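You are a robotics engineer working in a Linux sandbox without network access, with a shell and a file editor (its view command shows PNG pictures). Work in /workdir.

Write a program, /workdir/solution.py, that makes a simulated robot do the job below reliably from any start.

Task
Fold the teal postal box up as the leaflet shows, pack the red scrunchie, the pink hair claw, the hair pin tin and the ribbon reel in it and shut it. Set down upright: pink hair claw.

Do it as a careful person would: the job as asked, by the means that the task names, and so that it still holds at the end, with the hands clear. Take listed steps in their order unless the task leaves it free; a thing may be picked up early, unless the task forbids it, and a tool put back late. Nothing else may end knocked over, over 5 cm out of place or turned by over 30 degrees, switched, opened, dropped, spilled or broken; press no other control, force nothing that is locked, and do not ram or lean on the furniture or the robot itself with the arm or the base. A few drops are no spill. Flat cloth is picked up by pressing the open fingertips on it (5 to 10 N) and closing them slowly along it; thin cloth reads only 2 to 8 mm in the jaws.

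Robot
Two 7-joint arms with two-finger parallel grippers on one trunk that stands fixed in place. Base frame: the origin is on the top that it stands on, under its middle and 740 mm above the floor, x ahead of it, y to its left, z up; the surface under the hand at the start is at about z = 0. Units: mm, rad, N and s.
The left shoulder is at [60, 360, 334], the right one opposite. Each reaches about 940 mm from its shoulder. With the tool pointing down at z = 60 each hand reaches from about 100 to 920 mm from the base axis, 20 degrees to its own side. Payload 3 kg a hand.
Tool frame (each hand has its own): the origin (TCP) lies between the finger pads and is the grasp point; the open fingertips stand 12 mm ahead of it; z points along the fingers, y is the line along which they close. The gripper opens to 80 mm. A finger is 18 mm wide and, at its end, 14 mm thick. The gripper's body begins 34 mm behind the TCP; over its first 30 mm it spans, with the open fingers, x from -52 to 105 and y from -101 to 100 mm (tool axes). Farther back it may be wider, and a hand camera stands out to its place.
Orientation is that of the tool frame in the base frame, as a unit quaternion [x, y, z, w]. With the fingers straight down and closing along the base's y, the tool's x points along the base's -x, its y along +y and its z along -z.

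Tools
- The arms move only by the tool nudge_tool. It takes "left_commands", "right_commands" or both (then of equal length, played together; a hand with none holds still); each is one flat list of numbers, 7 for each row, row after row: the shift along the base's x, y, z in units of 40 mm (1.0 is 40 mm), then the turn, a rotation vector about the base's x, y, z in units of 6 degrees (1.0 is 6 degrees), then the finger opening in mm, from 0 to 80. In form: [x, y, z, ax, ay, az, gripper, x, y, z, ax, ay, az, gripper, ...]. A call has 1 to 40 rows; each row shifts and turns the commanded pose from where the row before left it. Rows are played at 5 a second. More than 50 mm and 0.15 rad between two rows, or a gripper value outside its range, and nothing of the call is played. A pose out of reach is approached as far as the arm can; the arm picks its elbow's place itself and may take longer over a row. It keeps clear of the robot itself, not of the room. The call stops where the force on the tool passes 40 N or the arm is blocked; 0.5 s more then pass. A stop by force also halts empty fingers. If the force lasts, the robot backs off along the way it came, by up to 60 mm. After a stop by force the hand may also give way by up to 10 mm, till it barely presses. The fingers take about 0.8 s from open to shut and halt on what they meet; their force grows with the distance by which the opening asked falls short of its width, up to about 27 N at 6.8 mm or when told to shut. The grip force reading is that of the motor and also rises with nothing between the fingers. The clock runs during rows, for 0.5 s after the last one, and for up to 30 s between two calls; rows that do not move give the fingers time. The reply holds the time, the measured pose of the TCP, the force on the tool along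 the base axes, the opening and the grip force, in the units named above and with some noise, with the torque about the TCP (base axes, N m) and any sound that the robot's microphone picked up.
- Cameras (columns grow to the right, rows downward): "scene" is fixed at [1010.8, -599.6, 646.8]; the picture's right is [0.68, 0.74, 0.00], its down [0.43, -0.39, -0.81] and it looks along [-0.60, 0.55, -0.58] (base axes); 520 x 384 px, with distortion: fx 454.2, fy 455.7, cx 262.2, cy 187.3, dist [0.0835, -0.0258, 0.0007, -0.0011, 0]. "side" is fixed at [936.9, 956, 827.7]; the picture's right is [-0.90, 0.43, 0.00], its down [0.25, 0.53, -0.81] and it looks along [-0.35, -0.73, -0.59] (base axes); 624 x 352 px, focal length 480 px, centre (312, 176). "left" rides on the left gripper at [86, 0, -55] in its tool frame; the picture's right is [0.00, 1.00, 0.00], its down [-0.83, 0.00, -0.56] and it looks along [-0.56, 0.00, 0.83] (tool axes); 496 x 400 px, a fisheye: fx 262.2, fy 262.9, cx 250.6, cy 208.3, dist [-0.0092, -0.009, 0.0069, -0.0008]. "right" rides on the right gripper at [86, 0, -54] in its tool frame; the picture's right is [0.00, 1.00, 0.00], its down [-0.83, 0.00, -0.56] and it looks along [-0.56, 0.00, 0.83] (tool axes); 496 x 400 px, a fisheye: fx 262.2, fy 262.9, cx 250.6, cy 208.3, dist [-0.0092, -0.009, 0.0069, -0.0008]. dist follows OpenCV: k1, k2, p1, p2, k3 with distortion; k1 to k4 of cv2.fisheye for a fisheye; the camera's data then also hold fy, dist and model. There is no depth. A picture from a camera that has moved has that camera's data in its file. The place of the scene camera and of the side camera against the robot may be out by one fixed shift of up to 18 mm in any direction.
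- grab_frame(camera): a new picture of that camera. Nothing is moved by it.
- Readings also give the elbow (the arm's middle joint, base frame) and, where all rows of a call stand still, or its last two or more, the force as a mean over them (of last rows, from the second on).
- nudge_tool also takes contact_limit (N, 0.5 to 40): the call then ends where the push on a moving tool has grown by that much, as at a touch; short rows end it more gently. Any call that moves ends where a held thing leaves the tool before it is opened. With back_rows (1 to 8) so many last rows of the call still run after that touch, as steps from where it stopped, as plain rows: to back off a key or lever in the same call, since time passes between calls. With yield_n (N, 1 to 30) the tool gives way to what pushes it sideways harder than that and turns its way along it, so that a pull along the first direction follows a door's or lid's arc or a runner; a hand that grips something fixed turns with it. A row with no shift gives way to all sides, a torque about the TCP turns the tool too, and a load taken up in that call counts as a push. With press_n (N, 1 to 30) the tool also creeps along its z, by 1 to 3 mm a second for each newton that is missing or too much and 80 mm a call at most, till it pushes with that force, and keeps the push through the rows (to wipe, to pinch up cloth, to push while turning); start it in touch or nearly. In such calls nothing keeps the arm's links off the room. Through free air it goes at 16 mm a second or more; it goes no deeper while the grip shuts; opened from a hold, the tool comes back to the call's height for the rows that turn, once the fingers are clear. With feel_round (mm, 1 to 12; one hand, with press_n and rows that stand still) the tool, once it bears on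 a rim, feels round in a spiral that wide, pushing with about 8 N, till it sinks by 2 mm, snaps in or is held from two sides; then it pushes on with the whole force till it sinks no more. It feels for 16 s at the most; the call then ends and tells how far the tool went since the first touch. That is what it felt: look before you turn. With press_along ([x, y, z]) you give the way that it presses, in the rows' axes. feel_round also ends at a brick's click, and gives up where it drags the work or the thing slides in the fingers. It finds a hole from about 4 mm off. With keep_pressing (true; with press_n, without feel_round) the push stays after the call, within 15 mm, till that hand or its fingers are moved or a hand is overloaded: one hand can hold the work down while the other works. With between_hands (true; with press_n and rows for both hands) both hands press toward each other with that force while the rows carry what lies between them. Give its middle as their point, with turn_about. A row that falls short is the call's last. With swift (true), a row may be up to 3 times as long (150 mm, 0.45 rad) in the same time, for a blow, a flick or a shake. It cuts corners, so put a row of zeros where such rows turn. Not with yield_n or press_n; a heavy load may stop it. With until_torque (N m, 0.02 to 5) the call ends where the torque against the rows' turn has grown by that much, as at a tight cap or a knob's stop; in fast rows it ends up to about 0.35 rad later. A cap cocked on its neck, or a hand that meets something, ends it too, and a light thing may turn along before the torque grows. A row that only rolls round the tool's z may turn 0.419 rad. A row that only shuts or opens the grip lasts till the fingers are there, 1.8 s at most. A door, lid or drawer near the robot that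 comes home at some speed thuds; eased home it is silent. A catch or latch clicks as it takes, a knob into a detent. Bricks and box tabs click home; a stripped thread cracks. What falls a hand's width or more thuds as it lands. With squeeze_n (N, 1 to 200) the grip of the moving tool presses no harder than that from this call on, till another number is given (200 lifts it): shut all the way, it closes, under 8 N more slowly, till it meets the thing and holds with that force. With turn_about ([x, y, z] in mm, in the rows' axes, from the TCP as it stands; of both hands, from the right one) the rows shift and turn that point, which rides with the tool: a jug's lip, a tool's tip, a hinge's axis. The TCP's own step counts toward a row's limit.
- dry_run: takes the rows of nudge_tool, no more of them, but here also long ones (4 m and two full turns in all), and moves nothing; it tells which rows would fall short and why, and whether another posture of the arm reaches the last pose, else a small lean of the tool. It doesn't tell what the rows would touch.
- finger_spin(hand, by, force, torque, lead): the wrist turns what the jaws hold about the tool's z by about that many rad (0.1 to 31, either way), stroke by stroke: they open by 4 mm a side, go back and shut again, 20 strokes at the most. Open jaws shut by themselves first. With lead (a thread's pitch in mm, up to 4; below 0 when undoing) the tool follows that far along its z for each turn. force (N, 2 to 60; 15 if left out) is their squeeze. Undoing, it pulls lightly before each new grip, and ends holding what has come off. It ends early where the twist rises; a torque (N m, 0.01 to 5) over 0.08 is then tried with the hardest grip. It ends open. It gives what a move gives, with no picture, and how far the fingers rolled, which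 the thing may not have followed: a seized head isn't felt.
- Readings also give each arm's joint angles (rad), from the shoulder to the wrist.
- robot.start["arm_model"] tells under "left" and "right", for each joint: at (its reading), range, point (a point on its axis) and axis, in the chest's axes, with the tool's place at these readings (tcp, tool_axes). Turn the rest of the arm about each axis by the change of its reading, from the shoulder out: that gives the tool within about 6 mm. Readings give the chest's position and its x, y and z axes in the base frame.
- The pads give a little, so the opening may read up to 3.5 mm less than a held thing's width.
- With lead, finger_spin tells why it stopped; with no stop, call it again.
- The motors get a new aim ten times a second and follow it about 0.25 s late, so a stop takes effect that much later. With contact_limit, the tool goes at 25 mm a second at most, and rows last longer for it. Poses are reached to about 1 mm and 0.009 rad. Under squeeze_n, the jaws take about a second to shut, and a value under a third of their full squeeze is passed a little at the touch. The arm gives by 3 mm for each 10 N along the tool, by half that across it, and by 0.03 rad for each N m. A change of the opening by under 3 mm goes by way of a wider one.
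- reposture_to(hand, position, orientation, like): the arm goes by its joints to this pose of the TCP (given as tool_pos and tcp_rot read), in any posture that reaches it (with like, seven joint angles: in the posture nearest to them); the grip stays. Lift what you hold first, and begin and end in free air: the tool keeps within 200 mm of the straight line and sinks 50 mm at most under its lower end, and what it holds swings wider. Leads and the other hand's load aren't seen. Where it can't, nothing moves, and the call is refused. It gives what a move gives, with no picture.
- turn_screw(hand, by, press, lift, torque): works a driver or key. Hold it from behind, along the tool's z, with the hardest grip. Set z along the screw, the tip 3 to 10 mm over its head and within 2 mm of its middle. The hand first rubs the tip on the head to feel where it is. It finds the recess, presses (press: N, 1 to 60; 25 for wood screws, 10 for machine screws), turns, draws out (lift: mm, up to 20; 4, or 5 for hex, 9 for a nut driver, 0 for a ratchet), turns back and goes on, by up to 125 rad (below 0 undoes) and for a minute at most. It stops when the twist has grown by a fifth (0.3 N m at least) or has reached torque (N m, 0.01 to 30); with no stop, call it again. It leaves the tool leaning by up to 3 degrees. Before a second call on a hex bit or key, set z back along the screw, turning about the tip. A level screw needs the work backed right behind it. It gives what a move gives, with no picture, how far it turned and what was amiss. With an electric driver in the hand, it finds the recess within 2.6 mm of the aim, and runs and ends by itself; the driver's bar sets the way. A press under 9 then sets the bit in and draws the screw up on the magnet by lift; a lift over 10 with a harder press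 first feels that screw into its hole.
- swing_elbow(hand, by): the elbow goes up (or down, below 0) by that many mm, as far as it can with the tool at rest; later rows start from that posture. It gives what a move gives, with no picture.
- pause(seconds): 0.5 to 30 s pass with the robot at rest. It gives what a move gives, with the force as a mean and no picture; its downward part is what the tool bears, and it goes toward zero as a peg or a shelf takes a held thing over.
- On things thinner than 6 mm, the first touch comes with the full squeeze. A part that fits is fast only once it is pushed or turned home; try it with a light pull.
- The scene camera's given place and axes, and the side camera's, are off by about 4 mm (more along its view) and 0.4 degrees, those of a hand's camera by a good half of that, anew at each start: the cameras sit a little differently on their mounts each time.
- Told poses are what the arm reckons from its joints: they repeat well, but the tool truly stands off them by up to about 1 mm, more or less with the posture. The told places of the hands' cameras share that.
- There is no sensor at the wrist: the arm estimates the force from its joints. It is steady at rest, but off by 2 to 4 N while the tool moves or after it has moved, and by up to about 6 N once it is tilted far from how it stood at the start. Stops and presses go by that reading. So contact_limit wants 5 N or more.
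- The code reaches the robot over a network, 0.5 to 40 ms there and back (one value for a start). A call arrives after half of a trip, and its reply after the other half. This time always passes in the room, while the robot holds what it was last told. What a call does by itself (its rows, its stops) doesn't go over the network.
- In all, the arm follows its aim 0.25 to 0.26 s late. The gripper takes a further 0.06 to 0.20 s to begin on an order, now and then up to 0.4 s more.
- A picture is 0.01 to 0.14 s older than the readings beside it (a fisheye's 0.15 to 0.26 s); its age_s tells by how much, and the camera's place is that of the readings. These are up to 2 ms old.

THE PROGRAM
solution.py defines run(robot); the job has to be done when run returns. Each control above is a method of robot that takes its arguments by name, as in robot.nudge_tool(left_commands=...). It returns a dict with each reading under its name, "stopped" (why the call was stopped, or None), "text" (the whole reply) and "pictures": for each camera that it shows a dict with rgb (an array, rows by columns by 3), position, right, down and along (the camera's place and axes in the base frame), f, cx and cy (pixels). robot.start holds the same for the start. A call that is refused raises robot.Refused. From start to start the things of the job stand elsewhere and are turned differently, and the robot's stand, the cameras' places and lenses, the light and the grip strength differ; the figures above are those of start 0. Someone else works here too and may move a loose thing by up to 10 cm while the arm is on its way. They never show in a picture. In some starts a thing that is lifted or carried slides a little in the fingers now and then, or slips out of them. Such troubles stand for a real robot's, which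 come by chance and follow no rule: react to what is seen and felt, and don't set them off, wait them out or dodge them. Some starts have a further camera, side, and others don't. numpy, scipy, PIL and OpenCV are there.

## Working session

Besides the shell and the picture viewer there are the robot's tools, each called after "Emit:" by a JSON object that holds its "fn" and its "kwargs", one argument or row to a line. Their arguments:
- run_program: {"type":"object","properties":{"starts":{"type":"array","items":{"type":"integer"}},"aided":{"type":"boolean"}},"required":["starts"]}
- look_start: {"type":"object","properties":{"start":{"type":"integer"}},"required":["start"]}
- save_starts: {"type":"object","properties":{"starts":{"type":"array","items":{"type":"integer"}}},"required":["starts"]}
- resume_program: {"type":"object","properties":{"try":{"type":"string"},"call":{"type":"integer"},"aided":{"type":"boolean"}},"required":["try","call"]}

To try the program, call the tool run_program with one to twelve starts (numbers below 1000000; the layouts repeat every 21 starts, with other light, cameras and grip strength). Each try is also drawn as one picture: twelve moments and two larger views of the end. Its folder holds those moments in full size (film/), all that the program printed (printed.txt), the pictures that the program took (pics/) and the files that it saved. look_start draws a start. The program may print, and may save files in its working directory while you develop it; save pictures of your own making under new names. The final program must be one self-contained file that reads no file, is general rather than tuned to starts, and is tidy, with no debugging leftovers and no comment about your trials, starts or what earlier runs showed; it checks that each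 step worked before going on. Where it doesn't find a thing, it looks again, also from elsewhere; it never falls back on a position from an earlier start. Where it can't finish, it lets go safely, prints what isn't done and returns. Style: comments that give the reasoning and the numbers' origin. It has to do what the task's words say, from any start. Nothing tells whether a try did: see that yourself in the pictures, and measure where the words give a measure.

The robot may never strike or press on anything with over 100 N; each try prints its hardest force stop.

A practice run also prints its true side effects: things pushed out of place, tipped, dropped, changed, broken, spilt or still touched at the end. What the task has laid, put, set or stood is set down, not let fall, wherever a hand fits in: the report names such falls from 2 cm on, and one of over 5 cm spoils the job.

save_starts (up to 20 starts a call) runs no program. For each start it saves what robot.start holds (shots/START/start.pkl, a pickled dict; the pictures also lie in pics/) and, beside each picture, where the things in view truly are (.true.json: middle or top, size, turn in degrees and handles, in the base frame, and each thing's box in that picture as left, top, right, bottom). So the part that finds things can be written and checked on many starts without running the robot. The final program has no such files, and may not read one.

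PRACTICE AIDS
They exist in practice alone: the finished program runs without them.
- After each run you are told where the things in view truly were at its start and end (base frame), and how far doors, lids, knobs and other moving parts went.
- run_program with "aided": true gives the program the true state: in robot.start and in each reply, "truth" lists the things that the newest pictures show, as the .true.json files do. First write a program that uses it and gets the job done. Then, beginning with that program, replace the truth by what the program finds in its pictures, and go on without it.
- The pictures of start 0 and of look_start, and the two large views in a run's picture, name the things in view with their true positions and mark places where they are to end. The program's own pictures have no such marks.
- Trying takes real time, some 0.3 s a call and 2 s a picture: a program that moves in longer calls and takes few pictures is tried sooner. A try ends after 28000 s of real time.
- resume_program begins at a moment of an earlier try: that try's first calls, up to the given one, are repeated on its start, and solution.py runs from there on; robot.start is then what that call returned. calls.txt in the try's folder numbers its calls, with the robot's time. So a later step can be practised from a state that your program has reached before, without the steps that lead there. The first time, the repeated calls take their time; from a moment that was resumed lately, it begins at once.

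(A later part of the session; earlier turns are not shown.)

```bash
cd /workdir && cat src/10_model.py src/20_vision.py
```

```text
# The blank, measured on overhead pictures. Box axes: origin under the middle of the bottom, v toward the lid,
# u across and away from the robot. The creases lie in the middle of the 3 mm board.
BOARD = 3.0
SIDE_U, WALL = 91.6, 49.7
EAR_V = 93.3
FRONT_V, BACK_V, LID_V = -96.5, 96.6, 145.8
WING_U, WING = 87.2, 41.3
FLAP_V, FLAP = 328.6, 41.0
FAR, NEAR = 1, -1
BACK, FRONT = 1, -1


def blank_panels():
    """Each panel as (parent, a point of its crease, the way from the crease into it, points round its outline)."""
    def mirrored(*half):
        return [*half, *[(-u, v) for u, v in half[::-1]]]

    table = {
        "bottom": (None, (0, 0), (0, 1), mirrored((SIDE_U, FRONT_V), (SIDE_U, BACK_V))),
        "front": ("bottom", (0, FRONT_V), (0, -1), mirrored((SIDE_U, FRONT_V), (SIDE_U, -145.5))),
        "rim": ("front", (0, -145.5), (0, -1), mirrored((89, -145.5), (89, -152.3))),
        "inner": ("rim", (0, -152.3), (0, -1),
                  mirrored((89, -152.3), (85.7, -201), (68, -201), (66, -203.8), (35, -203.8), (33, -201))),
        "back": ("bottom", (0, BACK_V), (0, 1), mirrored((SIDE_U, BACK_V), (SIDE_U, LID_V))),
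        "lid": ("back", (0, LID_V), (0, 1), mirrored((WING_U, LID_V), (WING_U, FLAP_V))),
        "flap": ("lid", (0, FLAP_V), (0, 1), mirrored((82, FLAP_V), (71, 370.2))),
    }
    for side in (FAR, NEAR):
        for name, parent, crease, out, outline in (
                (("side", side), "bottom", (SIDE_U, 0), (1, 0),
                 [(SIDE_U, -EAR_V), (140.9, -EAR_V), (140.9, EAR_V), (SIDE_U, EAR_V)]),
                (("ear", side, FRONT), ("side", side), (0, -EAR_V), (0, -1),
                 [(94.3, -EAR_V), (139, -EAR_V), (139, -134), (130, -154.5), (94.3, -154.5)]),
                (("ear", side, BACK), ("side", side), (0, EAR_V), (0, 1),
                 [(94.3, EAR_V), (139, EAR_V), (139, 128), (130, 148.5), (94.3, 148.5)]),
                (("wing", side), "lid", (WING_U, 0), (1, 0),
                 [(WING_U, 152.5), (103, 161), (119, 177), (128.3, 197), (128.3, 306.5), (WING_U, 322.5)])):
            table[name] = (parent, *[np.multiply(x, (side, 1)) for x in (crease, out, outline)])
    panels = {}
    for name, (parent, crease, out, outline) in table.items():
        corners = np.c_[outline, np.full(len(outline), BOARD / 2)]
        points = [np.linspace(a, b, int(np.linalg.norm(b - a) / 4) + 1, endpoint=False)
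                  for a, b in zip(corners, np.roll(corners, -1, 0))]
        panels[name] = (parent, np.array([*crease, BOARD / 2]), np.array([*out, 0.0]), np.vstack(points))
    return panels


PANELS = blank_panels()


def folded(angles):
    """The outline and the normal of each panel, in box axes, with the creases at these angles."""
    placed, shapes = {None: (np.eye(3), np.zeros(3))}, []
    for name, (parent, crease, out, outline) in PANELS.items():
        axes, shift = placed[parent]
        fold = turn(np.cross(out, UP), angles.get(name, 0.0))
        axes, shift = placed[name] = axes @ fold, shift + axes @ (crease - fold @ crease)
        shapes.append((outline @ axes.T + shift, axes[:, 2]))
    return shapes


class Frame:
    """A place and a heading on the table. v is the heading's left."""

    def __init__(self, centre, heading):
        self.origin = np.array([centre[0], centre[1], 0.0])
        self.heading = float(heading)
        self.axes = turn(UP, heading)
        self.u, self.v = self.axes.T[:2]

    def way(self, direction):
        return np.asarray(direction, float) @ self.axes.T

    def place(self, point):
        return self.origin + self.way(point)

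    def local(self, point):
        return (np.asarray(point, float) - self.origin) @ self.axes


class BoxFrame(Frame):
    """Box axes. With the lid to the robot's right they are mirrored, and the two hands swap their parts."""

    def __init__(self, centre, heading):
        super().__init__(centre, heading)
        self.mirror = 1 if self.v[1] > 0 else -1
        self.axes = self.axes * (self.mirror, 1, 1)
        self.u = self.axes[:, 0]
        self.front_hand, self.lid_hand = ("right", "left")[::self.mirror]

    def pose(self, point, spin=0, lean=(0, 0), opening=0, lead=None):
        """A pose given in box axes. The point is the middle of the fingertips at the height of their lowest
        corner or, with lead, the corner or edge that leads in that direction."""
        pose = Pose((0, 0, 0), bearing(self.u) + self.mirror * spin, self.way([*lean, 0]), opening)
        corners = pose.tip_corners()
        if lead is None:
            at = np.r_[corners.mean(0)[:2], corners[:, 2].min()]
        else:
            reach = corners @ self.way(lead)
            at = corners[reach > reach.max() - 0.5].mean(0)
        return pose.but(self.place(point) - at)


def sample(image, pixels):
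    """The image at these (column, row) points, 0 outside it."""
    return ndimage.map_coordinates(image, [pixels[..., 1], pixels[..., 0]], order=1)


class View:
    """A picture of a hand's fisheye camera.

    mount is the camera's error on its bracket: a shift (mm) and a turn (degrees) in its own axes. All views of a
    hand share the one array, so calibrating it corrects the earlier ones too.
    """

    def __init__(self, picture, mount):
        self.picture, self.mount = picture, mount
        self.rgb = cv2.GaussianBlur(picture["rgb"].astype(np.float32), (0, 0), 0.7)
        self.focal = np.array([picture["f"], picture["fy"]])
        self.centre = np.array([picture["cx"], picture["cy"]])
        self.angle = np.linspace(0, 1.4, 500)
        self.radius = self.angle * np.polyval([*picture["dist"][::-1], 1], self.angle ** 2)
        red, green, blue = np.moveaxis(self.rgb, 2, 0)
        # Colours are taken as shares of the brightness, which frees them of exposure and shadows; the 20 damps
        # the grain in dark parts. The board is then near 0.45, grey things near 0 and the table near -0.2.
        self.brightness = self.rgb.max(2) + 20
        self.teal = (green - red) / self.brightness
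        self.board = (self.teal > 0.17) & (np.abs(blue - green) < 0.6 * (green - red))
        self.wood = ((red - blue) / self.brightness > 0.17) & (green > blue) & (red >= green)

    def camera(self):
        axes = np.column_stack([self.picture[key] for key in ("right", "down", "along")])
        return (self.picture["position"] + axes @ self.mount[:3],
                axes @ Rotation.from_rotvec(self.mount[3:], degrees=True).as_matrix())

    def project(self, points):
        position, axes = self.camera()
        local = (points - position) @ axes
        off_axis = np.linalg.norm(local[..., :2], axis=-1, keepdims=True) + 1e-9
        radius = np.interp(np.arctan2(off_axis, local[..., 2:]), self.angle, self.radius)
        return self.centre + self.focal * local[..., :2] * radius / off_axis

    def on_level(self, pixels, z):
        """Where the rays of these pixels meet the level z."""
        position, axes = self.camera()
        flat = (np.asarray(pixels, float) - self.centre) / self.focal
        radius = np.linalg.norm(flat, axis=-1, keepdims=True) + 1e-9
        angle = np.interp(radius, self.radius, self.angle)
        rays = np.concatenate([flat / radius * np.sin(angle), np.cos(angle)], -1) @ axes.T
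        return position + rays * (z - position[2]) / np.minimum(rays[..., 2:], -1e-3)

    def silhouette(self, outlines):
        mask = np.zeros(self.board.shape, np.uint8)
        for outline in outlines:
            cv2.fillPoly(mask, [np.round(self.project(outline) * 16).astype(np.int32)], 1, shift=4)
        return mask.astype(np.float32)

    def evidence(self):
        """1 where the board shows, -1 where the table does, 0 where something may hide either."""
        return self.board.astype(np.float32) - self.wood


CELL = 5.0
GRID = np.stack(np.meshgrid(np.arange(-400, 1300, CELL), np.arange(-1100, 1100, CELL), [0.0], indexing="ij"),
                -1)[:, :, 0]


def cells(points):
    """Points of the table as (column, row) in maps that are laid out like GRID."""
    return ((np.asarray(points)[..., :2] - GRID[0, 0, :2]) / CELL)[..., ::-1]


def search_box(views, angles, headings, guess=None):
    """The pose, to a cell, in which the box covers the most board and the least table."""
    seen = np.clip(sum(sample(view.evidence(), view.project(GRID)) for view in views), -1, 1)
    half, best = int(400 / CELL), (-np.inf, None)
    for heading in headings:
        frame = Frame(guess.origin if guess else (0, 0), heading)
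        stencil = np.zeros((2 * half + 1,) * 2, np.float32)
        for outline, _ in folded(angles):
            # What stands up hides the table beyond it, as seen from the camera.
            cast = views[0].on_level(views[0].project(frame.place(outline)), 0) if guess else frame.place(outline)
            cv2.fillPoly(stencil, [np.round(cells(cast) - cells(frame.origin) + half).astype(np.int32)], 1)
        _, score, _, (column, row) = cv2.minMaxLoc(cv2.matchTemplate(seen, stencil, cv2.TM_CCORR))
        if score > best[0]:
            best = (score, BoxFrame(GRID[row + half, column + half], heading))
    return best[1]


def search_angle(view, box, angles, name, choices):
    """The crease angle that fits the picture best. Folded over its own board, a panel no longer changes the
    silhouette, so near ties go to the angle that was expected."""
    evidence = view.evidence()

    def score(angle):
        mask = view.silhouette([box.place(outline) for outline, _ in folded({**angles, name: angle})])
        return (mask * evidence).sum() - abs(angle - angles[name])

    return float(max(choices, key=score))


def match_edges(view, box, angles, reach):
    """Pairs points of the box's silhouette with the board's edge in the picture, within reach pixels across it.

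    Returns their indices, the face of the board (1 or -1) that makes the silhouette there, the outward normals,
    the edge's pixels, and how many points were looked for.
    """
    shapes = folded(angles)
    rings = [view.project(box.place(outline)) for outline, _ in shapes]
    mask = view.silhouette([box.place(outline) for outline, _ in shapes])
    pixels = np.vstack(rings)
    normals = np.vstack([np.roll(ring, -1, 0) - np.roll(ring, 1, 0) for ring in rings])[:, ::-1] * (1, -1)
    normals /= np.linalg.norm(normals, axis=1, keepdims=True) + 1e-9
    inward = sample(mask, pixels - 2 * normals) - sample(mask, pixels + 2 * normals)
    normals *= np.sign(inward)[:, None]
    # The slits between panels are too narrow to give a clean edge.
    clear = sample(mask, pixels + 4 * normals) + sample(mask, pixels + 7 * normals) == 0
    inside = ((pixels > 8) & (pixels < np.array(mask.shape[::-1]) - 8)).all(1)
    index = np.flatnonzero((np.abs(inward) > 0.8) & clear & inside)
    to_face = np.vstack([view.project(box.place(outline + normal * BOARD / 2)) for outline, normal in shapes]) - pixels
    faces = np.sign((to_face * normals).sum(1, keepdims=True))[index]
    pixels, normals = pixels[index] + faces * to_face[index], normals[index]

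    steps = np.arange(-reach - 3, reach + 3.1, 0.5)
    lines = pixels[:, None] + steps[:, None] * normals[:, None]
    board = sample(view.board.astype(np.float32), lines)
    colour = sample(view.teal * view.brightness, lines)
    drop = colour[:, :-2] - colour[:, 2:]
    before, top, after = drop[:, 3:-5], drop[:, 4:-4], drop[:, 5:-3]
    # An edge is a steepest drop in colour with board 2.5 pixels before it and none as far after it.
    edge = (top > np.maximum(before, 2)) & (top >= after) & (board[:, :-10] > 0.5) & (board[:, 10:] < 0.5)
    offsets = np.where(edge, steps[5:-5] + 0.25 * (after - before) / np.maximum(2 * top - before - after, 1e-6), 1e3)
    offset, found = offsets[np.arange(len(index)), np.abs(offsets).argmin(1)], edge.any(1)
    return index[found], faces[found], normals[found], (pixels + offset[:, None] * normals)[found], len(index)


def fit_box(views, box, angles, mounts=()):
    """Fits the pose, the bent creases and, if given, the cameras' mounts to the board's edges.

    Returns the pose, the angles and, for each view, the share of the silhouette that lies on an edge.
    """
    names = [name for name in angles if angles[name]]
    expected = np.r_[box.origin[:2], box.heading, [angles[name] for name in names], np.zeros(6 * len(mounts))]
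    # The mounts are good to about 2.5 mm and 0.25 degrees by the robot's data.
    doubt = np.r_[50, 50, 20, [5] * len(names), [2.5, 2.5, 4, 0.25, 0.25, 0.25] * len(mounts)]

    def unpack(values):
        for mount, part in zip(mounts, values[3 + len(names):].reshape(-1, 6)):
            mount[:] = part
        return BoxFrame(values[:2], values[2]), {**angles, **dict(zip(names, values[3:]))}

    def misses(values):
        frame, bent = unpack(values)
        shapes = folded(bent)
        middle = np.vstack([outline for outline, _ in shapes])
        across = np.vstack([np.tile(normal * BOARD / 2, (len(outline), 1)) for outline, normal in shapes])
        return [((view.project(frame.place(middle[index] + faces * across[index])) - edge) * normals).sum(1)
                for view, (index, faces, normals, edge, _) in zip(views, matches)]

    values = expected.copy()
    for reach in (24, 16, 10, 6, 4, 3, 2, 2):
        matches = [match_edges(view, *unpack(values), reach) for view in views]
        miss = np.concatenate(misses(values))
        slopes = np.column_stack([np.concatenate(misses(values + 0.01 * e)) - miss for e in np.eye(len(values))]) / 0.01
        change = np.zeros(len(values))
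        for _ in range(6):
            # Neighbouring points err together, so each counts for little; far misses are other edges.
            weight = 0.3 / (1 + ((miss + slopes @ change) / (0.3 * reach)) ** 2) ** 2
            change = -np.linalg.solve(slopes.T * weight @ slopes + np.diag(doubt ** -2),
                                      slopes.T * weight @ miss + (values - expected) / doubt ** 2)
        values += change
    shares = [(np.abs(miss) < 1.5).sum() / max(match[-1], 60) for miss, match in zip(misses(values), matches)]
    return (*unpack(values), shares)


# The leaflet's stand: 420 mm wide and 193 deep; its face rises at 60 degrees from the front foot (v = -96.5) to the
# top edge. Its ten drawings are the landmarks, given across the face and up its slope.
LEAFLET_HALF = np.array([210.0, 96.5])
LEAFLET_TOP = np.array([0.0, 56.5, 265.0])
DRAWINGS = np.array([(across, -96.5 + up * cos(60), up * sin(60)) for across, up in (
    (-157, 220), (-51, 230), (52, 232), (151, 239), (-155, 138), (-53, 140), (57, 140), (152, 145),
    (-102, 52), (102, 52))])


def find_leaflet(views):
    """The leaflet's frame, from the teal spots that lie as its drawings do, or None."""
    spots, seen_in = [], []
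    for number, view in enumerate(views):
        # The pale drawings differ little from the paper, whose tint follows the light: try three thresholds.
        for threshold in (0.03, 0.08, 0.14):
            mask = cv2.morphologyEx((view.teal > threshold).astype(np.uint8), cv2.MORPH_OPEN, np.ones((3, 3)))
            _, _, stats, middles = cv2.connectedComponentsWithStats(mask)
            for middle in middles[(stats[:, 4] > 60) & (stats[:, 4] < 6000)]:
                spots.append([complex(*view.on_level(middle, z)[:2]) for z in DRAWINGS[:, 2]])
                seen_in.append(number)
    if not spots:
        return None
    spots, seen_in = np.array(spots), np.array(seen_in)
    marks = DRAWINGS[:, 0] + 1j * DRAWINGS[:, 1]
    best = (0, None)
    for heading in range(0, 360, 3):
        # Each pairing of a spot with a drawing votes for a centre; a drawing has one vote in each view.
        votes = spots - marks * np.exp(1j * np.radians(heading))
        near = np.abs(votes - votes[:, 4:].reshape(-1, 1, 1)) < 13
        count = sum(near[:, seen_in == number].any(1).sum(1) for number in set(seen_in))
        if count.max() > best[0]:
            best = (count.max(), near[count.argmax()])
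    if best[1].any(0).sum() < 6:
        return None
    seen, known = spots[best[1]], marks[np.nonzero(best[1])[1]]
    heading = np.angle(np.vdot(known - known.mean(), seen - seen.mean()))
    centre = seen.mean() - known.mean() * np.exp(1j * heading)
    return Frame((centre.real, centre.imag), np.degrees(heading))
```

```bash
cd /workdir && cat src/40_bench.py
```

```text
ARM_FEET = {"left": np.array([60.0, 360.0, 0.0]), "right": np.array([60.0, -360.0, 0.0])}
GOOD_FIT = 0.5  # the share of the silhouette that must lie on edges; the hands hide some of it
ATTEMPTS = 3


def patch(u_from, u_to, v_from, v_to):
    """Points 10 mm apart that cover a rectangle."""
    return np.mgrid[u_from:u_to + 1:10, v_from:v_to + 1:10, 0:1].reshape(3, -1).T


class Bench:
    """Knows where the box and the leaflet are, keeps that up to date, and moves them about the table."""

    def __init__(self, robot):
        self.robot = robot
        self.arms = Arms(robot)
        self.mounts = {hand: np.zeros(6) for hand in HANDS}
        self.overview = []
        self.box = self.leaflet = self.taken = None
        self.angles = {}

    def view(self, hand):
        return View(self.robot.grab_frame(camera=hand)["pictures"][hand], self.mounts[hand])

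    def look_round(self, shift=0):
        """Four pictures of the whole table, from well above the leaflet."""
        views = []
        for x, y, z, spin in ((330, 200, 540, 0), (520, 260, 520, -90)):
            self.arms.hover({hand: Pose.for_camera((x + shift, sign * (y + shift), z), sign * spin, 34)
                             for hand, sign in zip(HANDS, (1, -1))}, height=320)
            views += [self.view(hand) for hand in HANDS]
        return views

    def survey(self):
        """Finds the blank and the leaflet, and maps what else stands on the table."""
        for shift in (0, 70, -40):
            views = self.overview = self.look_round(shift)
            box, _, shares = fit_box(views, search_box(views, {}, range(0, 360, 4)), {}, list(self.mounts.values()))
            self.leaflet = find_leaflet(views)
            if max(shares) > GOOD_FIT and self.leaflet:
                break
        else:
            raise Unfinished("the flat box was not found" if self.leaflet else "the leaflet was not found")
        self.box = box
        free = (sum(sample(view.wood.astype(np.float32), view.project(GRID)) for view in views) > 0.5).astype(np.uint8)
        for outline, _ in folded({}):
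            cv2.fillPoly(free, [np.round(cells(box.place(outline))).astype(np.int32)], 1)
        # Gaps under 35 mm are glare on the wood's grain or the rim of the blank.
        self.taken = 1.0 - cv2.morphologyEx(free, cv2.MORPH_CLOSE, np.ones((7, 7)))

    def covered(self, frame, points):
        """How many of these points, given in the frame, are not on free table."""
        return sample(self.taken, cells(frame.place(points))).sum()

    def spin_of(self, hand):
        """The hand's spin in box axes."""
        return (self.arms.aim[hand].spin - bearing(self.box.u)) * self.box.mirror

    def parked(self, hand):
        """A pose at the hand's own end of the blank, out of the other's way and view."""
        return self.box.pose((20, -270 if hand == self.box.front_hand else 370, 130), self.spin_of(hand),
                             opening=self.arms.aim[hand].opening)

    def view_box(self, hand, spin, v=40, height=250):
        """A picture from above the box; a lean of 12 degrees brings the edge behind the camera into it."""
        other = HANDS[hand == "left"]
        eye = self.box.pose((0, v, height), spin, 12 * level(spin)[:2], MAX_OPENING)
        self.arms.hover({hand: eye, other: self.parked(other)})
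        return self.view(hand)

    def measure(self, view, names, box):
        """Fits the box from this first guess, with a search for the named creases, and keeps a good fit."""
        angles = dict(self.angles)
        if names:
            box = fit_box([view], box, angles)[0]
        for name in names:
            angles[name] = search_angle(view, box, angles, name, range(0, 121, 4))
        box, angles, (share,) = fit_box([view], box, angles)
        if share > GOOD_FIT:
            self.box, self.angles = box, angles
        return share > GOOD_FIT

    def look(self, hand, *names, v=40):
        """Measures the box from above; if it is not where it was, searches for it, also with the other hand."""
        for eye, height in ((hand, 250), (HANDS[hand == "left"], 330), (hand, 400)):
            view = self.view_box(eye, self.spin_of(eye), v, height)
            headings = self.box.heading + np.arange(-40, 41, 4)
            if self.measure(view, names, search_box([view], self.angles, headings, self.box)):
                return
        raise Unfinished("the box was lost from sight")

    def glance(self, hand, *names, within=12):
        """Measures the box from where the hand is, and breaks the step off if it has been moved."""
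        before = self.box
        if not self.measure(self.view(hand), names, before) or np.linalg.norm(before.local(self.box.origin)) > within:
            raise Halted("the box is not where it was")

    def calibrate(self):
        """A camera's error turns with the hand while the blank lies still, so three spins of each tell it."""
        box = self.box
        views = [self.view_box(hand, spin) for hand, spins in ((box.lid_hand, (0, -180, -90)),
                                                               (box.front_hand, (0, 90, 180))) for spin in spins]
        self.box, _, shares = fit_box(views, box, {}, list(self.mounts.values()))
        return min(shares) > GOOD_FIT

    def let_go(self):
        """Loosens whatever the fingers pinch and lifts both hands straight up."""
        for hand in HANDS:
            loose = self.arms.measured(hand).but(opening=min(max(self.arms.width(hand), 0) + 14, MAX_OPENING))
            try:
                self.arms.move(hand, loose.but(UP * 2), loose.but(UP * 6), loose.above(100), step=15, free=True)
            except (Halted, self.robot.Refused):
                continue

    def insist(self, what, step, *arguments):
        """Runs a step until it reports that it worked; after a stop the hands let go and the box is found anew."""
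        for _ in range(ATTEMPTS):
            try:
                if step(*arguments):
                    return
            except Halted as reason:
                print(f"{what}: {reason}")
                self.let_go()
                self.look(self.box.front_hand)
        raise Unfinished(f"{what} did not work")

    def drag(self, goal, spots, z=BOARD):
        """Slides the box by pressing on it; spots gives each hand's point and spin in box axes.

        One corner of the shut fingers, trailing the wrist, takes the board along with about 5 % of slip, where a
        flat fingertip judders.
        """
        arms, box = self.arms, self.box
        frames = [BoxFrame(box.origin + t * (goal.origin - box.origin),
                           box.heading + t * wrap(goal.heading - box.heading)) for t in np.linspace(0, 1.05, 5)]
        paths = {}
        for hand, (u, v, spin) in spots.items():
            way = bearing(box.local(goal.place((u, v, 0))) - (u, v, 0))
            start = box.pose((u, v, z), spin, 20 * level(way - wrap(way - spin - 45, 90))[:2], lead=-UP)
            paths[hand] = [start.but(frame.place((u, v, 0)) - box.place((u, v, 0))) for frame in frames]
        arms.hover({hand: path[0] for hand, path in paths.items()}, height=z + 80)
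        arms.play({hand: [path[0].tips_at(z + 12), path[0].tips_at(z + 2.5)] for hand, path in paths.items()})
        for hand in paths:
            arms.press(hand, 10, settle=6)
        arms.play({hand: [pose.but(z=arms.aim[hand].tcp[2]) for pose in path] for hand, path in paths.items()},
                  step=12, settle=1, press_n=10, press_along=[0, 0, -1])

    def work_place(self):
        """Where to fold, and where to put the leaflet meanwhile if it stands there (else None).

        The hands need 240 mm between the leaflet's foot and the middle of the bottom, and free table from 245 mm
        before that middle to 400 mm after it. Nearer to the robot than 400 mm, the arms are in each other's way.
        """
        needed = patch(-170, 90, -245, 405)
        heading = self.box.heading + wrap(self.leaflet.heading + 90 - self.box.heading, 180)
        places = [BoxFrame(self.leaflet.place((along, -LEAFLET_HALF[1] - 240, 0)), heading)
                  for along in range(-200, 201, 5)]
        place = min(places, key=lambda p: 10 * self.covered(p, needed) + abs(p.place((0, 85, 0))[1]))
        if place.origin[0] > 400:
            return place, None
        side = self.box.mirror
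        stand = patch(-220, 220, -20, 130)
        pairs = [(BoxFrame((510, y * side), 90 - 90 * side), Frame((510, (y - 480) * side), 90 + 90 * side))
                 for y in range(50, 151, 10)]
        return min(pairs, key=lambda pair: self.covered(pair[1], stand) + abs(pair[0].origin[1]))

    def bring_blank(self, goal):
        """Drags the blank to the work place; from close by the robot, one hand pulls it out by its far side."""
        for _ in range(5):
            box = self.box
            off = np.linalg.norm(box.origin - goal.origin)
            if off < 7 and abs(wrap(box.heading - goal.heading)) < 2:
                return True
            if off > 200:
                self.drag(BoxFrame(goal.origin, box.heading), {box.front_hand: (120, 0, 180)})
            else:
                self.drag(goal, {box.front_hand: (0, -50, 90), box.lid_hand: (-20, 260, -90)})
            self.box = goal
            self.look(box.front_hand)
        return False

    def carry_leaflet(self, goal):
        """Pinches the leaflet by its top edge and carries it just above the table."""
        arms, hand = self.arms, self.box.front_hand
        sign = 1 if hand == "left" else -1

        def grip(frame, up, opening, lift=0):
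            # The hand leans with the card, so that the pads lie flat on it.
            slope = frame.way((0, cos(60), sin(60)))
            return Pose(frame.place(LEAFLET_TOP) + up * slope + lift * UP,
                        wrap(frame.heading + 45 * sign, 180) - 45 * sign, 30 * frame.v, opening)

        for _ in range(ATTEMPTS):
            start = self.leaflet
            other = HANDS[hand == "left"]
            arms.hover({other: Pose((430, -480 * sign, 400), arms.aim[other].spin, opening=MAX_OPENING),
                        hand: grip(start, 20, 60)}, height=285)
            try:
                arms.move(hand, grip(start, 20, 60), grip(start, -15, 60), grip(start, -15, 0), step=15, settle=2)
                frames = [Frame(start.origin + t * (goal.origin - start.origin),
                                start.heading + t * wrap(goal.heading - start.heading)) for t in np.linspace(0, 1, 30)]
                arms.move(hand, grip(start, -15, 0, 10), step=4, carrying=True)
                arms.move(hand, *[grip(frame, -15, 0, 10) for frame in frames], carrying=True)
                arms.move(hand, grip(goal, -15, 0), step=3, settle=1)
            except Halted as reason:
                print(f"carrying the leaflet: {reason}")
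            loose = arms.aim[hand].but(opening=60)
            arms.move(hand, loose, loose.but(-35 * loose.axes[:, 2]), step=15, free=True)
            self.leaflet = find_leaflet(self.look_round()) or find_leaflet(self.look_round(70))
            if not self.leaflet:
                break
            if np.linalg.norm(self.leaflet.origin - goal.origin) < 20 and abs(wrap(self.leaflet.heading - goal.heading)) < 6:
                return
        raise Unfinished("the leaflet could not be put in its place")
```

```bash
cd /workdir && cat src/50_fold.py
```

```text
# A crease keeps about 0.6 of the angle at which it was held for ten seconds, so each is bent well past its goal.
DWELL = 10


class Folder(Bench):
    """The leaflet's steps. Numbers are in box axes; spins and leans keep the hands clear of the walls and each other."""

    def holder(self, u, v, spin, tilt=0):
        """Open fingers on the board, tilted toward the camera's side. Two points keep the blank from turning."""
        return self.box.pose((u, v, 0), spin, -tilt * level(spin)[:2], MAX_OPENING)

    def hold(self, hand, pose, force=20, brace=(0, 0, 0)):
        """Holds the board down. The brace takes up the arm's give against the push that is to come."""
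        self.arms.move(hand, pose.tips_at(15), pose.tips_at(BOARD + 2.5))
        self.arms.press(hand, 7, settle=3)
        down = self.arms.aim[hand]
        self.arms.press(hand, force, -UP, down, down, down, down.but(self.box.way(brace)), step=2, settle=0)

    def lift_edge(self, hand, crease, out, length, spin, final=45, push=17):
        """Starts a flat panel up. No finger fits under it, so one pushes on its edge, toward the crease, and rises."""
        arms, box = self.arms, self.box
        out = np.array(out, float)
        start = box.pose(crease + out * (length + 4), spin, lead=-out)

        def ray(angle):
            return box.way(out * cos(angle) + UP * sin(angle))

        # The edge is 3 mm high and poses are good to 1 mm, so the table's height is felt first.
        arms.move(hand, start.tips_at(25), start.tips_at(3), free=True)
        arms.move(hand, start.tips_at(-1.2), step=0.6, settle=1)
        table = arms.measured(hand).height()
        for attempt in range(4):
            heights = (6, 3.5, 2, 1.2, 0.7) if attempt else (2, 2, 1.2, 0.7)
            arms.move(hand, *[start.tips_at(table + z) for z in heights], step=12)
            idle = arms.force(hand)
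            arms.press(hand, 9, -ray(0), settle=3)
            arms.press(hand, push, -ray(0), settle=3)
            rise = [arms.aim[hand].but(length * (ray(angle) - ray(0))) for angle in np.linspace(0, final, 8)[1:]]
            arms.press(hand, push, -ray(15), *rise, settle=1)
            held = (arms.force(hand) - idle) @ ray(0) > 3
            arms.move(hand, start.tips_at(30), step=15, free=True)
            # The long panels are stiffer and lag on the finger, so they are lifted twice.
            if held and (attempt or length < 45):
                break
        arms.hover({hand: start}, height=100)

    def arc(self, crease, out, length, angles, spin, lean, bite=10):
        """Poses in which the shut fingers bear on a panel's outer face, bite mm from its edge."""
        out = np.array(out, float)
        shaft = -self.box.pose((0, 0, 0), spin, lean).axes[:, 2] @ self.box.axes
        shaft = unit(out * (shaft @ out) + UP * shaft[2])
        poses = []
        for angle in angles:
            along, normal = out * cos(angle) + UP * sin(angle), out * sin(angle) - UP * cos(angle)
            # At first the panel's edge slides up the finger; past the finger's own slope, its tip is on the face.
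            point = crease + along * length + normal * BOARD / 2 - bite * (shaft if shaft @ normal < 0 else along)
            poses.append(self.box.pose(point, spin, lean, lead=-out - 0.3 * UP))
        return poses

    def raise_side(self, side):
        arms, name = self.arms, ("side", side)
        hand, holder = (self.box.front_hand, self.box.lid_hand)[::side]
        out, v = np.array([side, 0.0, 0.0]), -15 if side == FAR else 10
        hold = self.holder(-80, 0, -90, 25) if side == FAR else self.holder(64, -30, 180)
        if side == NEAR:
            arms.hover({holder: self.box.pose((100, -100, 0), 180)})
            arms.hover({hand: self.box.pose((-130, 100, 0), -180)})
        arms.hover({hand: self.box.pose((155 * side, v, 0), 180 * side), holder: hold})
        self.angles.setdefault(name, 0)
        self.glance(hand, name)
        self.hold(holder, hold, brace=(0 if side == FAR else -4, 0, 0))
        if self.angles[name] < 18:
            self.lift_edge(hand, (SIDE_U * side, v, 0), out, WALL, 180 * side)
            self.angles[name] = 24
            self.glance(hand, name, within=25)
        crease, spin, lean = np.array([SIDE_U * side, -80 * side, BOARD / 2]), 160 * side, (0, -10 * side)
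        beside = self.box.pose(crease + out * (WALL + 4.5) + UP * 7, spin, lean, lead=-out - 0.3 * UP)
        arms.move(hand, beside.but(UP * 45), beside.but(UP * 13), free=True)
        arms.move(hand, beside, *self.arc(crease, out, WALL, np.linspace(20, 140, 17), spin, lean), step=12)
        arms.press(hand, 12, self.box.way(-0.6 * out - 0.8 * UP))
        self.robot.pause(seconds=DWELL)
        back = self.arc(crease, out, WALL, (120, 100, 80, 68), spin, lean)
        arms.move(hand, *back, back[-1].tips_at(70), step=20, free=True)
        self.angles[name] = 88
        self.look(hand, name)
        return self.angles[name] > 76

    def fold_ear(self, hand, side, end):
        """Pinches an ear from above and swings it in round its upright crease. Returns whether it was in the grip."""
        arms, box = self.arms, self.box

        def grip(angle, opening):
            middle = np.array([94 * side, EAR_V * end, 25]) + 47 * np.array([-side * sin(angle), end * cos(angle), 0])
            return box.pose(middle, -end * side * (90 - angle), (side * np.interp(angle, (90, 150), (0, 6)), 0), opening)

        # A back ear that rests short of 85 degrees jams the back wall; the front ones are pushed home by their wall.
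        final = 160 if end == BACK else 148
        first = self.angles.get(("ear", side, end)) or 18
        astride = grip(first, 70).but(box.u * side * (18 if first == 18 else 0))
        arms.hover({hand: astride}, height=68)
        arms.move(hand, astride, astride.but(opening=26), grip(first, 26), grip(first, 0), step=20)
        arms.move(hand, *[grip(angle, 0) for angle in np.linspace(first, final, 20)[1:]], settle=5)
        pinched = 1.5 < arms.width(hand) < 9
        if end == BACK:
            self.robot.pause(seconds=DWELL)
        arms.move(hand, *[grip(angle, 0) for angle in np.linspace(final, 85, 10)[1:]],
                  grip(85, 30), grip(85, 30).tips_at(68), free=True)
        self.angles["ear", side, end] = 85 if pinched else 0
        return pinched

    def fold_ears(self, end):
        arms = self.arms
        hand, holder = (self.box.lid_hand, self.box.front_hand)[::end]
        hold = self.holder(0, -175, 90) if end == BACK else self.holder(0, 190, -90)
        arms.hover({hand: self.box.pose((93, 139 * end, 0), -72 * end), holder: hold.but(-self.box.v * end * 100)})
        arms.hover({holder: hold})
        self.glance(hand)
        self.hold(holder, hold, 16)
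        names = [("ear", side, end) for side in (FAR, NEAR)]
        for name in names:
            if self.angles.get(name, 0) < 60:
                self.fold_ear(hand, *name[1:])
        self.look(hand, *names)
        return all(self.angles[name] > 60 for name in names)

    def jaw(self, v, z, lean, opening):
        """The front hand astride the front wall, over the far tab; (v, z) is the tip of the inner finger's pad."""
        box = self.box
        pose = box.pose((0, 0, 0), 180, (0, -lean), opening)
        inner = pose.tip_corners().mean(0) + box.way([0, cos(lean), sin(lean)]) * opening / 2
        return pose.but(box.place((51, v, z)) - inner)

    def follow(self, path, **options):
        self.arms.move(self.box.front_hand, *[self.jaw(*point) for point in path], **options)

    def roll_front(self):
        """Raises the front wall and rolls the inner wall over the ears, until its tabs click into their slots."""
        arms, hand, holder = self.arms, self.box.front_hand, self.box.lid_hand
        hold = self.holder(-8, 72, 0)
        arms.hover({hand: self.box.pose((51, -220, 0), 180)})
        arms.hover({holder: hold})
        self.glance(hand)
        self.hold(holder, hold, brace=(-2, -2, 0))
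        self.lift_edge(hand, (51, -149, 0), (0, -1, 0), 53.5, 180, final=50, push=15)
        self.angles.update(front=2, rim=10, inner=10)
        self.glance(hand, "inner", within=25)
        # The outer finger gets under the raised edge and sweeps the panels up; the fingers open as it goes.
        self.follow([(-221, 1.5, 0, 0)], free=True)
        self.follow([(-211.5, 3, 0, 0), (-206.5, 14, 0, 0), (-198.5, 32, 0, 0), (-180, 50, 0, 0),
                     (-160, 60, 0, 0), (-135, 66, 0, 20), (-122, 67, 5, 35), (-110, 68, 10, 50), (-88, 67, 20, 60)], step=12)
        self.follow([(-70, 68, 25, 52), (-52, 68, 28, 56), (-55, 65, 27, 54)], step=6)
        self.square_sides()
        self.follow([(-54.5, 58, 22, 50), (-56, 46, 15, 46.5), (-58, 35, 5, 42.5), (-63, 24, 0, 37)], step=5, settle=1)
        loose = arms.aim[holder].but(opening=70)
        arms.move(holder, loose.but(UP * 8), loose.tips_at(66), step=8, free=True)
        hold = self.holder(0, 75, -90).but(opening=70)
        arms.hover({holder: hold}, height=60)
        self.hold(holder, hold, 15)
        self.follow([(-71, 16, 0, 29), (-79, 14, 0, 21)], step=4, settle=1)
        seated = self.seat_tabs()
        self.angles.update({name: 90 for name in ("front", "rim", "inner", ("side", FAR), ("side", NEAR),
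                                                  ("ear", FAR, FRONT), ("ear", NEAR, FRONT))})
        # The box is now 105 mm shorter at this end; drawn up by 80, its lid is in good reach of both hands.
        arms.hover({holder: arms.aim[holder].but(self.box.v * 100)}, height=62)
        arms.move(hand, arms.aim[hand].but(opening=0), settle=2)
        arms.move(hand, arms.aim[hand].but(-self.box.v * 80), step=15)
        loose = arms.aim[hand].but(opening=30)
        arms.move(hand, loose, loose.tips_at(75), free=True)
        self.box = BoxFrame(self.box.place((0, -80, 0)), self.box.heading)
        self.look(holder, v=120)
        return seated

    def square_sides(self):
        """Presses on the back ears and draws them together, which sets the sides upright for the inner wall."""
        arms, hand = self.arms, self.box.lid_hand
        ears = self.box.pose((0, 92.5, 56), -90, opening=MAX_OPENING)
        arms.hover({hand: ears}, height=66)
        arms.move(hand, ears, ears.tips_at(53), step=10, settle=1)
        arms.press(hand, 12)
        on = arms.aim[hand]
        arms.move(hand, *[on.but(-UP * 1.3 * i, opening=MAX_OPENING - 4 * i) for i in range(1, 5)], settle=1)
        arms.press(hand, 14)

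    def seat_tabs(self):
        arms, box, hand = self.arms, self.box, self.box.front_hand
        double_wall = 9.5
        self.follow([(-93.2 + (arms.width(hand) - double_wall) / 2, 12, 0, 0)], settle=3)
        # The tabs drag on the bottom. Nodding the shut hand walks them along until the two walls lie together.
        for _ in range(6):
            v = -93.2 + (arms.width(hand) - double_wall) / 2
            if arms.width(hand) < double_wall + 1:
                break
            for lean in (7, -2):
                self.follow([(v, 12, lean / 2, 0), (v, 12, lean, 0)])
        self.follow([(v, 12, 0, 0)])
        # With a light grip the fingers slide down until the palm is on the rim, and rock on it until both click.
        arms.move(hand, arms.measured(hand), settle=1, squeeze_n=9)
        arms.press(hand, 20)
        arms.press(hand, 30)
        for _ in range(9):
            down, both = arms.aim[hand], arms.clicks >= 2
            leans = [4 * sin(phase) for phase in range(30, 361, 30)]
            arms.press(hand, 30, -UP, *[Pose(down.tcp - box.u * 34 * sin(lean), down.spin, down.lean + box.u[:2] * lean)
                                        for lean in leans], settle=1)
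            if both:
                break
        down = arms.aim[hand]
        arms.move(hand, down.but(UP * 8), down.but(UP * 14, opening=16), down.but(UP * 24, opening=16),
                  squeeze_n=200, free=True, settle=1)
        return arms.clicks > 0

    def fold_over(self, hand, name, crease, out, length, spin, lean):
        """Folds a wing or the flap, whose edge is already raised, flat over the lid, so that it rests past upright."""
        arms = self.arms
        self.angles[name] = 24
        self.glance(hand, name, within=25)
        box, out = self.box, np.array(out, float)

        def ray(angle):
            return box.way(out * cos(angle) + UP * sin(angle))

        start = box.pose(crease + out * (length + 6), spin, lean, lead=-out - 0.3 * UP)
        arms.move(hand, start.tips_at(55), start.tips_at(25), start.tips_at(3), step=15, free=True, settle=1)
        arms.press(hand, 10, -ray(0), settle=6)
        rise = [arms.aim[hand].but(length * (ray(angle) - ray(20))) for angle in np.linspace(20, 70, 8)[1:]]
        arms.press(hand, 10, -ray(10), *rise, settle=1)
        arms.move(hand, *self.arc(crease, out, length, np.linspace(90, 165, 10), spin, lean), step=12, settle=2)
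        self.robot.pause(seconds=DWELL)
        back = self.arc(crease, out, length, (144, 124, 103, 82), spin, lean)
        arms.move(hand, *back, back[-1].tips_at(70), step=20, free=True)
        self.angles[name] = 96

    def fold_wing(self, side):
        arms, box, name = self.arms, self.box, ("wing", side)
        hand, holder = (box.lid_hand, box.front_hand)[::side]
        spin = -180 if side == FAR else 0
        hold = self.holder(-40, 222, 0, 22) if side == FAR else self.holder(58, 250, -180, 22)
        goals = {hand: box.pose((140 * side, 235, 0), spin), holder: hold}
        arms.hover({box.lid_hand: goals[box.lid_hand]})
        arms.hover({box.front_hand: goals[box.front_hand].but(-box.v * 100)}, height=65)
        arms.hover({box.front_hand: goals[box.front_hand]}, height=65)
        self.angles.setdefault(name, 0)
        self.glance(hand, name)
        self.hold(holder, hold, brace=(0 if side == FAR else -3, 0, 0))
        if self.angles[name] < 18:
            self.lift_edge(hand, (WING_U * side, 235 - 7 * side, 0), (side, 0, 0), WING, spin)
        self.fold_over(hand, name, (WING_U * side, 247 + 41 * side, BOARD / 2), (side, 0, 0), WING, spin,
                       (12 * side, 10 if side == FAR else 0))
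        arms.hover({box.front_hand: arms.aim[box.front_hand].but(-box.v * 150)}, height=65)
        self.look(box.lid_hand, name, v=160)
        return self.angles[name] > 86

    def fold_flap(self):
        arms, box = self.arms, self.box
        hand, holder = box.lid_hand, box.front_hand
        hold = self.holder(10, 222, 90, 10)
        arms.hover({hand: box.pose((-10, 380, 0), -90)})
        arms.hover({holder: hold.but(-box.v * 100)})
        arms.hover({holder: hold})
        self.angles.setdefault("flap", 0)
        self.glance(hand, "flap")
        self.hold(holder, hold)
        if self.angles["flap"] < 18:
            self.lift_edge(hand, (-10, FLAP_V, 0), (0, 1, 0), FLAP, -90)
        self.fold_over(hand, "flap", (-40, FLAP_V, BOARD / 2), (0, 1, 0), FLAP, -90, (0, 20))
        arms.hover({holder: arms.aim[holder].but(-box.v * 200)}, height=65)
        self.look(hand, "flap", v=200)
        return self.angles["flap"] > 86
```

```bash
cd /workdir && cat dev/shim.py dev/head.py dev/mk dev/log dev/state; cat tmp/body
```

```text
import builtins, pickle, time
np.set_printoptions(precision=1, suppress=True, linewidth=200)
NAMES=['left side','right side','left front ear','right front ear','left back ear','right back ear','front wall','wall top','inner wall','back wall','lid','left lid wing','right lid wing','lid flap']
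SHORT=['LS','RS','LFE','RFE','LBE','RBE','FW','WT','IW','BW','LID','LW','RW','FL']
def log(*a):
    with open('log.txt','a') as f: builtins.print(*a,file=f)
class Spy:
    def __init__(s,r):
        s.r=r; s.T={}; s.start=r.start; s.Refused=r.Refused; s.n=0; s.last={}; s.hist=[]; s.strict=True; s.bad=0; s.fake=type(r).__name__=='Fake'; s.take(r.start)
    def take(s,d):
        for t in d.get('truth') or []: s.T[t['name'].replace('teal postal box ','')]=t
        N={t['name'].replace('teal postal box ','') for t in d.get('truth') or []}
        if 'lid' in N and 'back wall' not in N and 'teal postal box' in s.T:
            p=true_frame(s.T).local(s.T['lid']['pivot']); s.T['back wall']=dict(now=np.degrees(np.arctan2(p[2]-2*s.T['teal postal box']['centre'][2]+2,p[1]-96.6)),pivot=[0,0,0])
        if d.get('stopped'): log('  STOP',s.n,d['stopped'].replace('(the readings are from after the stop)','').replace('; the commanded pose is now the measured one',''))
        for l in d.get('text','').split('\n'):
            if s.n and l.strip() and not l.startswith(('t:','left_','right_','chest','stopped in','played all','taken','stops so far','left joints','right joints')) and 'pics/' not in l: log('  TXT',s.n,l[:260])
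        if 'left_tool_pos' in d and not s.fake:
            pickle.dump((s.n,{k:v for k,v in d.items() if k not in('pictures','truth')}),open('hist.pkl','ab'))
        return d
    def __getattr__(s,k):
        f=getattr(s.r,k)
        def g(*a,**kw):
            s.n+=1; d=s.take(f(*a,**kw))
            if 'limit' in str(d.get('stopped')) and 'contact_limit' not in kw and s.strict: raise SystemExit
            s.bad+=('out of reach' in d.get('text','') or bool(d.get('stopped')))
            if s.strict and (s.bad>4 or s.T.get('teal postal box',{}).get('tilt',0)>6): log('ABORT'); raise SystemExit
            return d
        return g
def true_frame(T):
    B=T['teal postal box']; c=np.array(B['centre']); y=np.radians(B['yaw'])
    P=[(0,0,*c[:2])]+[(u,v,*T[n]['pivot'][:2]) for n,u,v in(('left side',-91.6,0),('right side',91.6,0),('front wall',0,-96.5),('back wall',0,96.6)) if n in T and np.hypot(*(np.array(T[n]['pivot'])-c-turn(UP,B['yaw'])@[u,v,0])[:2])<2.5]
    P=np.array(P); a=P[:,0]+1j*P[:,1]; w=P[:,2]+1j*P[:,3]
    r=np.sum((w-w.mean())*np.conj(a-a.mean()))+3300*np.exp(1j*y); r/=abs(r); o=w.mean()-r*a.mean()
    return BoxFrame((o.real,o.imag),np.degrees(np.angle(r)))
def note(job,tag='',full=False):
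    s=job.robot
    if s.fake: s.r.mark(tag); return
    d=job.arms.reading; txt=''; fr=getattr(job,'box',None)
    if 'teal postal box' in s.T:
        fr=true_frame(s.T); A={k:s.T[n]['now'] for k,n in zip(SHORT,NAMES) if n in s.T}
        txt="box %.0f %.0f %.1f"%(*fr.origin[:2],bearing(fr.u))+(' TILT%d'%s.T['teal postal box']['tilt'] if s.T['teal postal box']['tilt'] else '')+' '+' '.join('%s%.0f'%(k,v) for k,v in A.items() if full or abs(v-s.last.get(k,0))>0.9)
        for k,v in A.items():
            if abs(v-s.last.get(k,0))>0.9: s.last[k]=v
    if fr is not None:
        for k,h in(('F',fr.front_hand),('K',fr.lid_hand)):
            txt+=' |%s %.0f %.0f %.1f f %.0f %.0f %.0f g%.0f'%(k,*fr.local(job.arms.measured(h).tip_corners().mean(0)),*job.arms.force(h)@fr.axes,job.arms.width(h))
    log('#%d t%.0f'%(s.n,d['t']),tag,txt)
def snap(job,*cams):
    for c in cams:
        d=job.robot.grab_frame(camera=c)
        if not job.robot.fake: pickle.dump((d['pictures'][c],dict(job.robot.T)),open('s%03d_%s.pkl'%(job.robot.n,c),'wb'))
def tab(job,tag=''):
    if job.robot.fake: return
    T=job.robot.T; f,w,i=[T[n]['now'] for n in('front wall','wall top','inner wall')]; d=lambda a:np.array([-cos(a),sin(a)])
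    p=np.array([-96.5,1.5])+49*d(f)+6.8*d(f+w)+50.2*d(f+w+i); h=job.box.front_hand; fr=true_frame(T)
    log('#%d'%job.robot.n,tag,'FW%.1f WT%.1f IW%.1f tab %.1f %.1f'%(f,w,i,*p),'|F %.1f %.1f %.1f f %.0f %.0f %.0f g%.1f %.0fN'%(*fr.local(job.arms.measured(h).tip_corners().mean(0)),*job.arms.force(h)@fr.axes,job.arms.width(h),job.arms.reading[h+'_grasp_force']))

def true_angles(T,box):
    R,Lf=('right','left')[::box.mirror]; N={'front':'front wall','rim':'wall top','inner':'inner wall','back':'back wall','lid':'lid','flap':'lid flap'}
    for s,w in((1,R),(-1,Lf)): N.update({('side',s):w+' side',('ear',s,-1):w+' front ear',('ear',s,1):w+' back ear',('wing',s):w+' lid wing'})
    return {k:T[n]['now'] for k,n in N.items() if n in T}
def _view(self,hand):
    if self.robot.fake: return None
    p=self.robot.grab_frame(camera=hand)['pictures'][hand]; b=self.box
    pickle.dump((p,dict(self.robot.T),self.mounts[hand].copy(),b and (b.origin,b.heading),dict(self.angles)),open('s%03d_%s.pkl'%(self.robot.n,hand),'wb'))
    return View(p,self.mounts[hand])
Bench.view=_view
_fit=fit_box; _sh=[0]
def fit_box(*a):
    r=_fit(*a); _sh[0]=r[2]
    if len(a)>3: log('  cal',r[0].origin,'%.1f'%r[0].heading,' '.join('%.2f'%x for x in r[2]),*a[3])
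    return r
_measure=Bench.measure
def _m(self,view,names,box):
    import sys
    ok=_measure(self,view,names,box); T=self.robot.T; who=sys._getframe(1).f_code.co_name+':'+sys._getframe(2).f_code.co_name
    txt='#%d t%.0f %s %.2f box %.0f %.0f %.1f'%(self.robot.n,self.arms.reading['t'],who,_sh[0][0],*self.box.origin[:2],wrap(self.box.heading)); A={}
    if 'teal postal box' in T: f=true_frame(T); A=true_angles(T,f); txt+=' err %.1f %.1f %.1f'%(*f.local(self.box.origin)[:2],wrap(self.box.heading-f.heading))
    log(txt,' '.join('%s %.0f'%(n if isinstance(n,str) else n[0],self.angles[n])+('/%.0f'%A[n] if n in A else '') for n in names),'' if ok else 'BAD'); return ok
Bench.measure=_m
def print(*a): log('PRINT',*a); builtins.print(*a)
def resume(robot,mounts=None):
    job=Job(Spy(robot))
    for c in('scene',): job.robot.grab_frame(camera=c)
    return job
Job=globals().get('Job',Folder)
def run(robot):
    job=Job(Spy(robot)); a=job.arms
cd /workdir; cat src/[0-8]*.py dev/shim.py dev/head.py - > solution.py; python3 -m py_compile solution.py
# log [run-prefix] : logs of all starts of that (default: last) run
cd /workdir/runs; r=${1:-$(ls | tail -1 | cut -c1-3)}; for d in $r*; do echo "== $d"; tail -n ${2:-200} $d/log.txt | cut -c1-170; done
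#!/usr/bin/env python3
# state RUN CALL: lines that restore the job as at the first picture after that call (else the last before)
import sys,glob,re; sys.path.insert(0,'/workdir/dev')
from pk import *
F=sorted(glob.glob('/workdir/runs/%s*/s[0-9]*.pkl'%sys.argv[1])); f=([x for x in F if int(re.search(r'/s(\d+)_',x)[1])>int(sys.argv[2])] or F[-1:])[0]
for h in('left','right'): print("    job.mounts[%r][:]=%s"%(h,L([x for x in F if h in x][-1])[2].round(3).tolist()))
_,_,_,b,A=L(f)[:5]; print("    job.box=BoxFrame(%s,%.2f); job.angles=%s; box=job.box; F,K=box.front_hand,box.lid_hand"%(b[0].round(2).tolist(),b[1],{k:round(float(v),1) for k,v in A.items()}))
    job.survey(); place,stand=job.work_place(); log('place',place.origin,place.heading)
    if stand: job.carry_leaflet(stand)
    job.insist('move',job.bring_blank,place); job.insist('cal',job.calibrate)
    for s in(FAR,NEAR): job.insist('side',job.raise_side,s)
    for e in(FRONT,BACK): job.insist('ears',job.fold_ears,e)
    if not job.roll_front(): return
    for s in(NEAR,FAR): job.insist('wing',job.fold_wing,s)
    job.insist('flap',job.fold_flap); note(job,'end',True)
```

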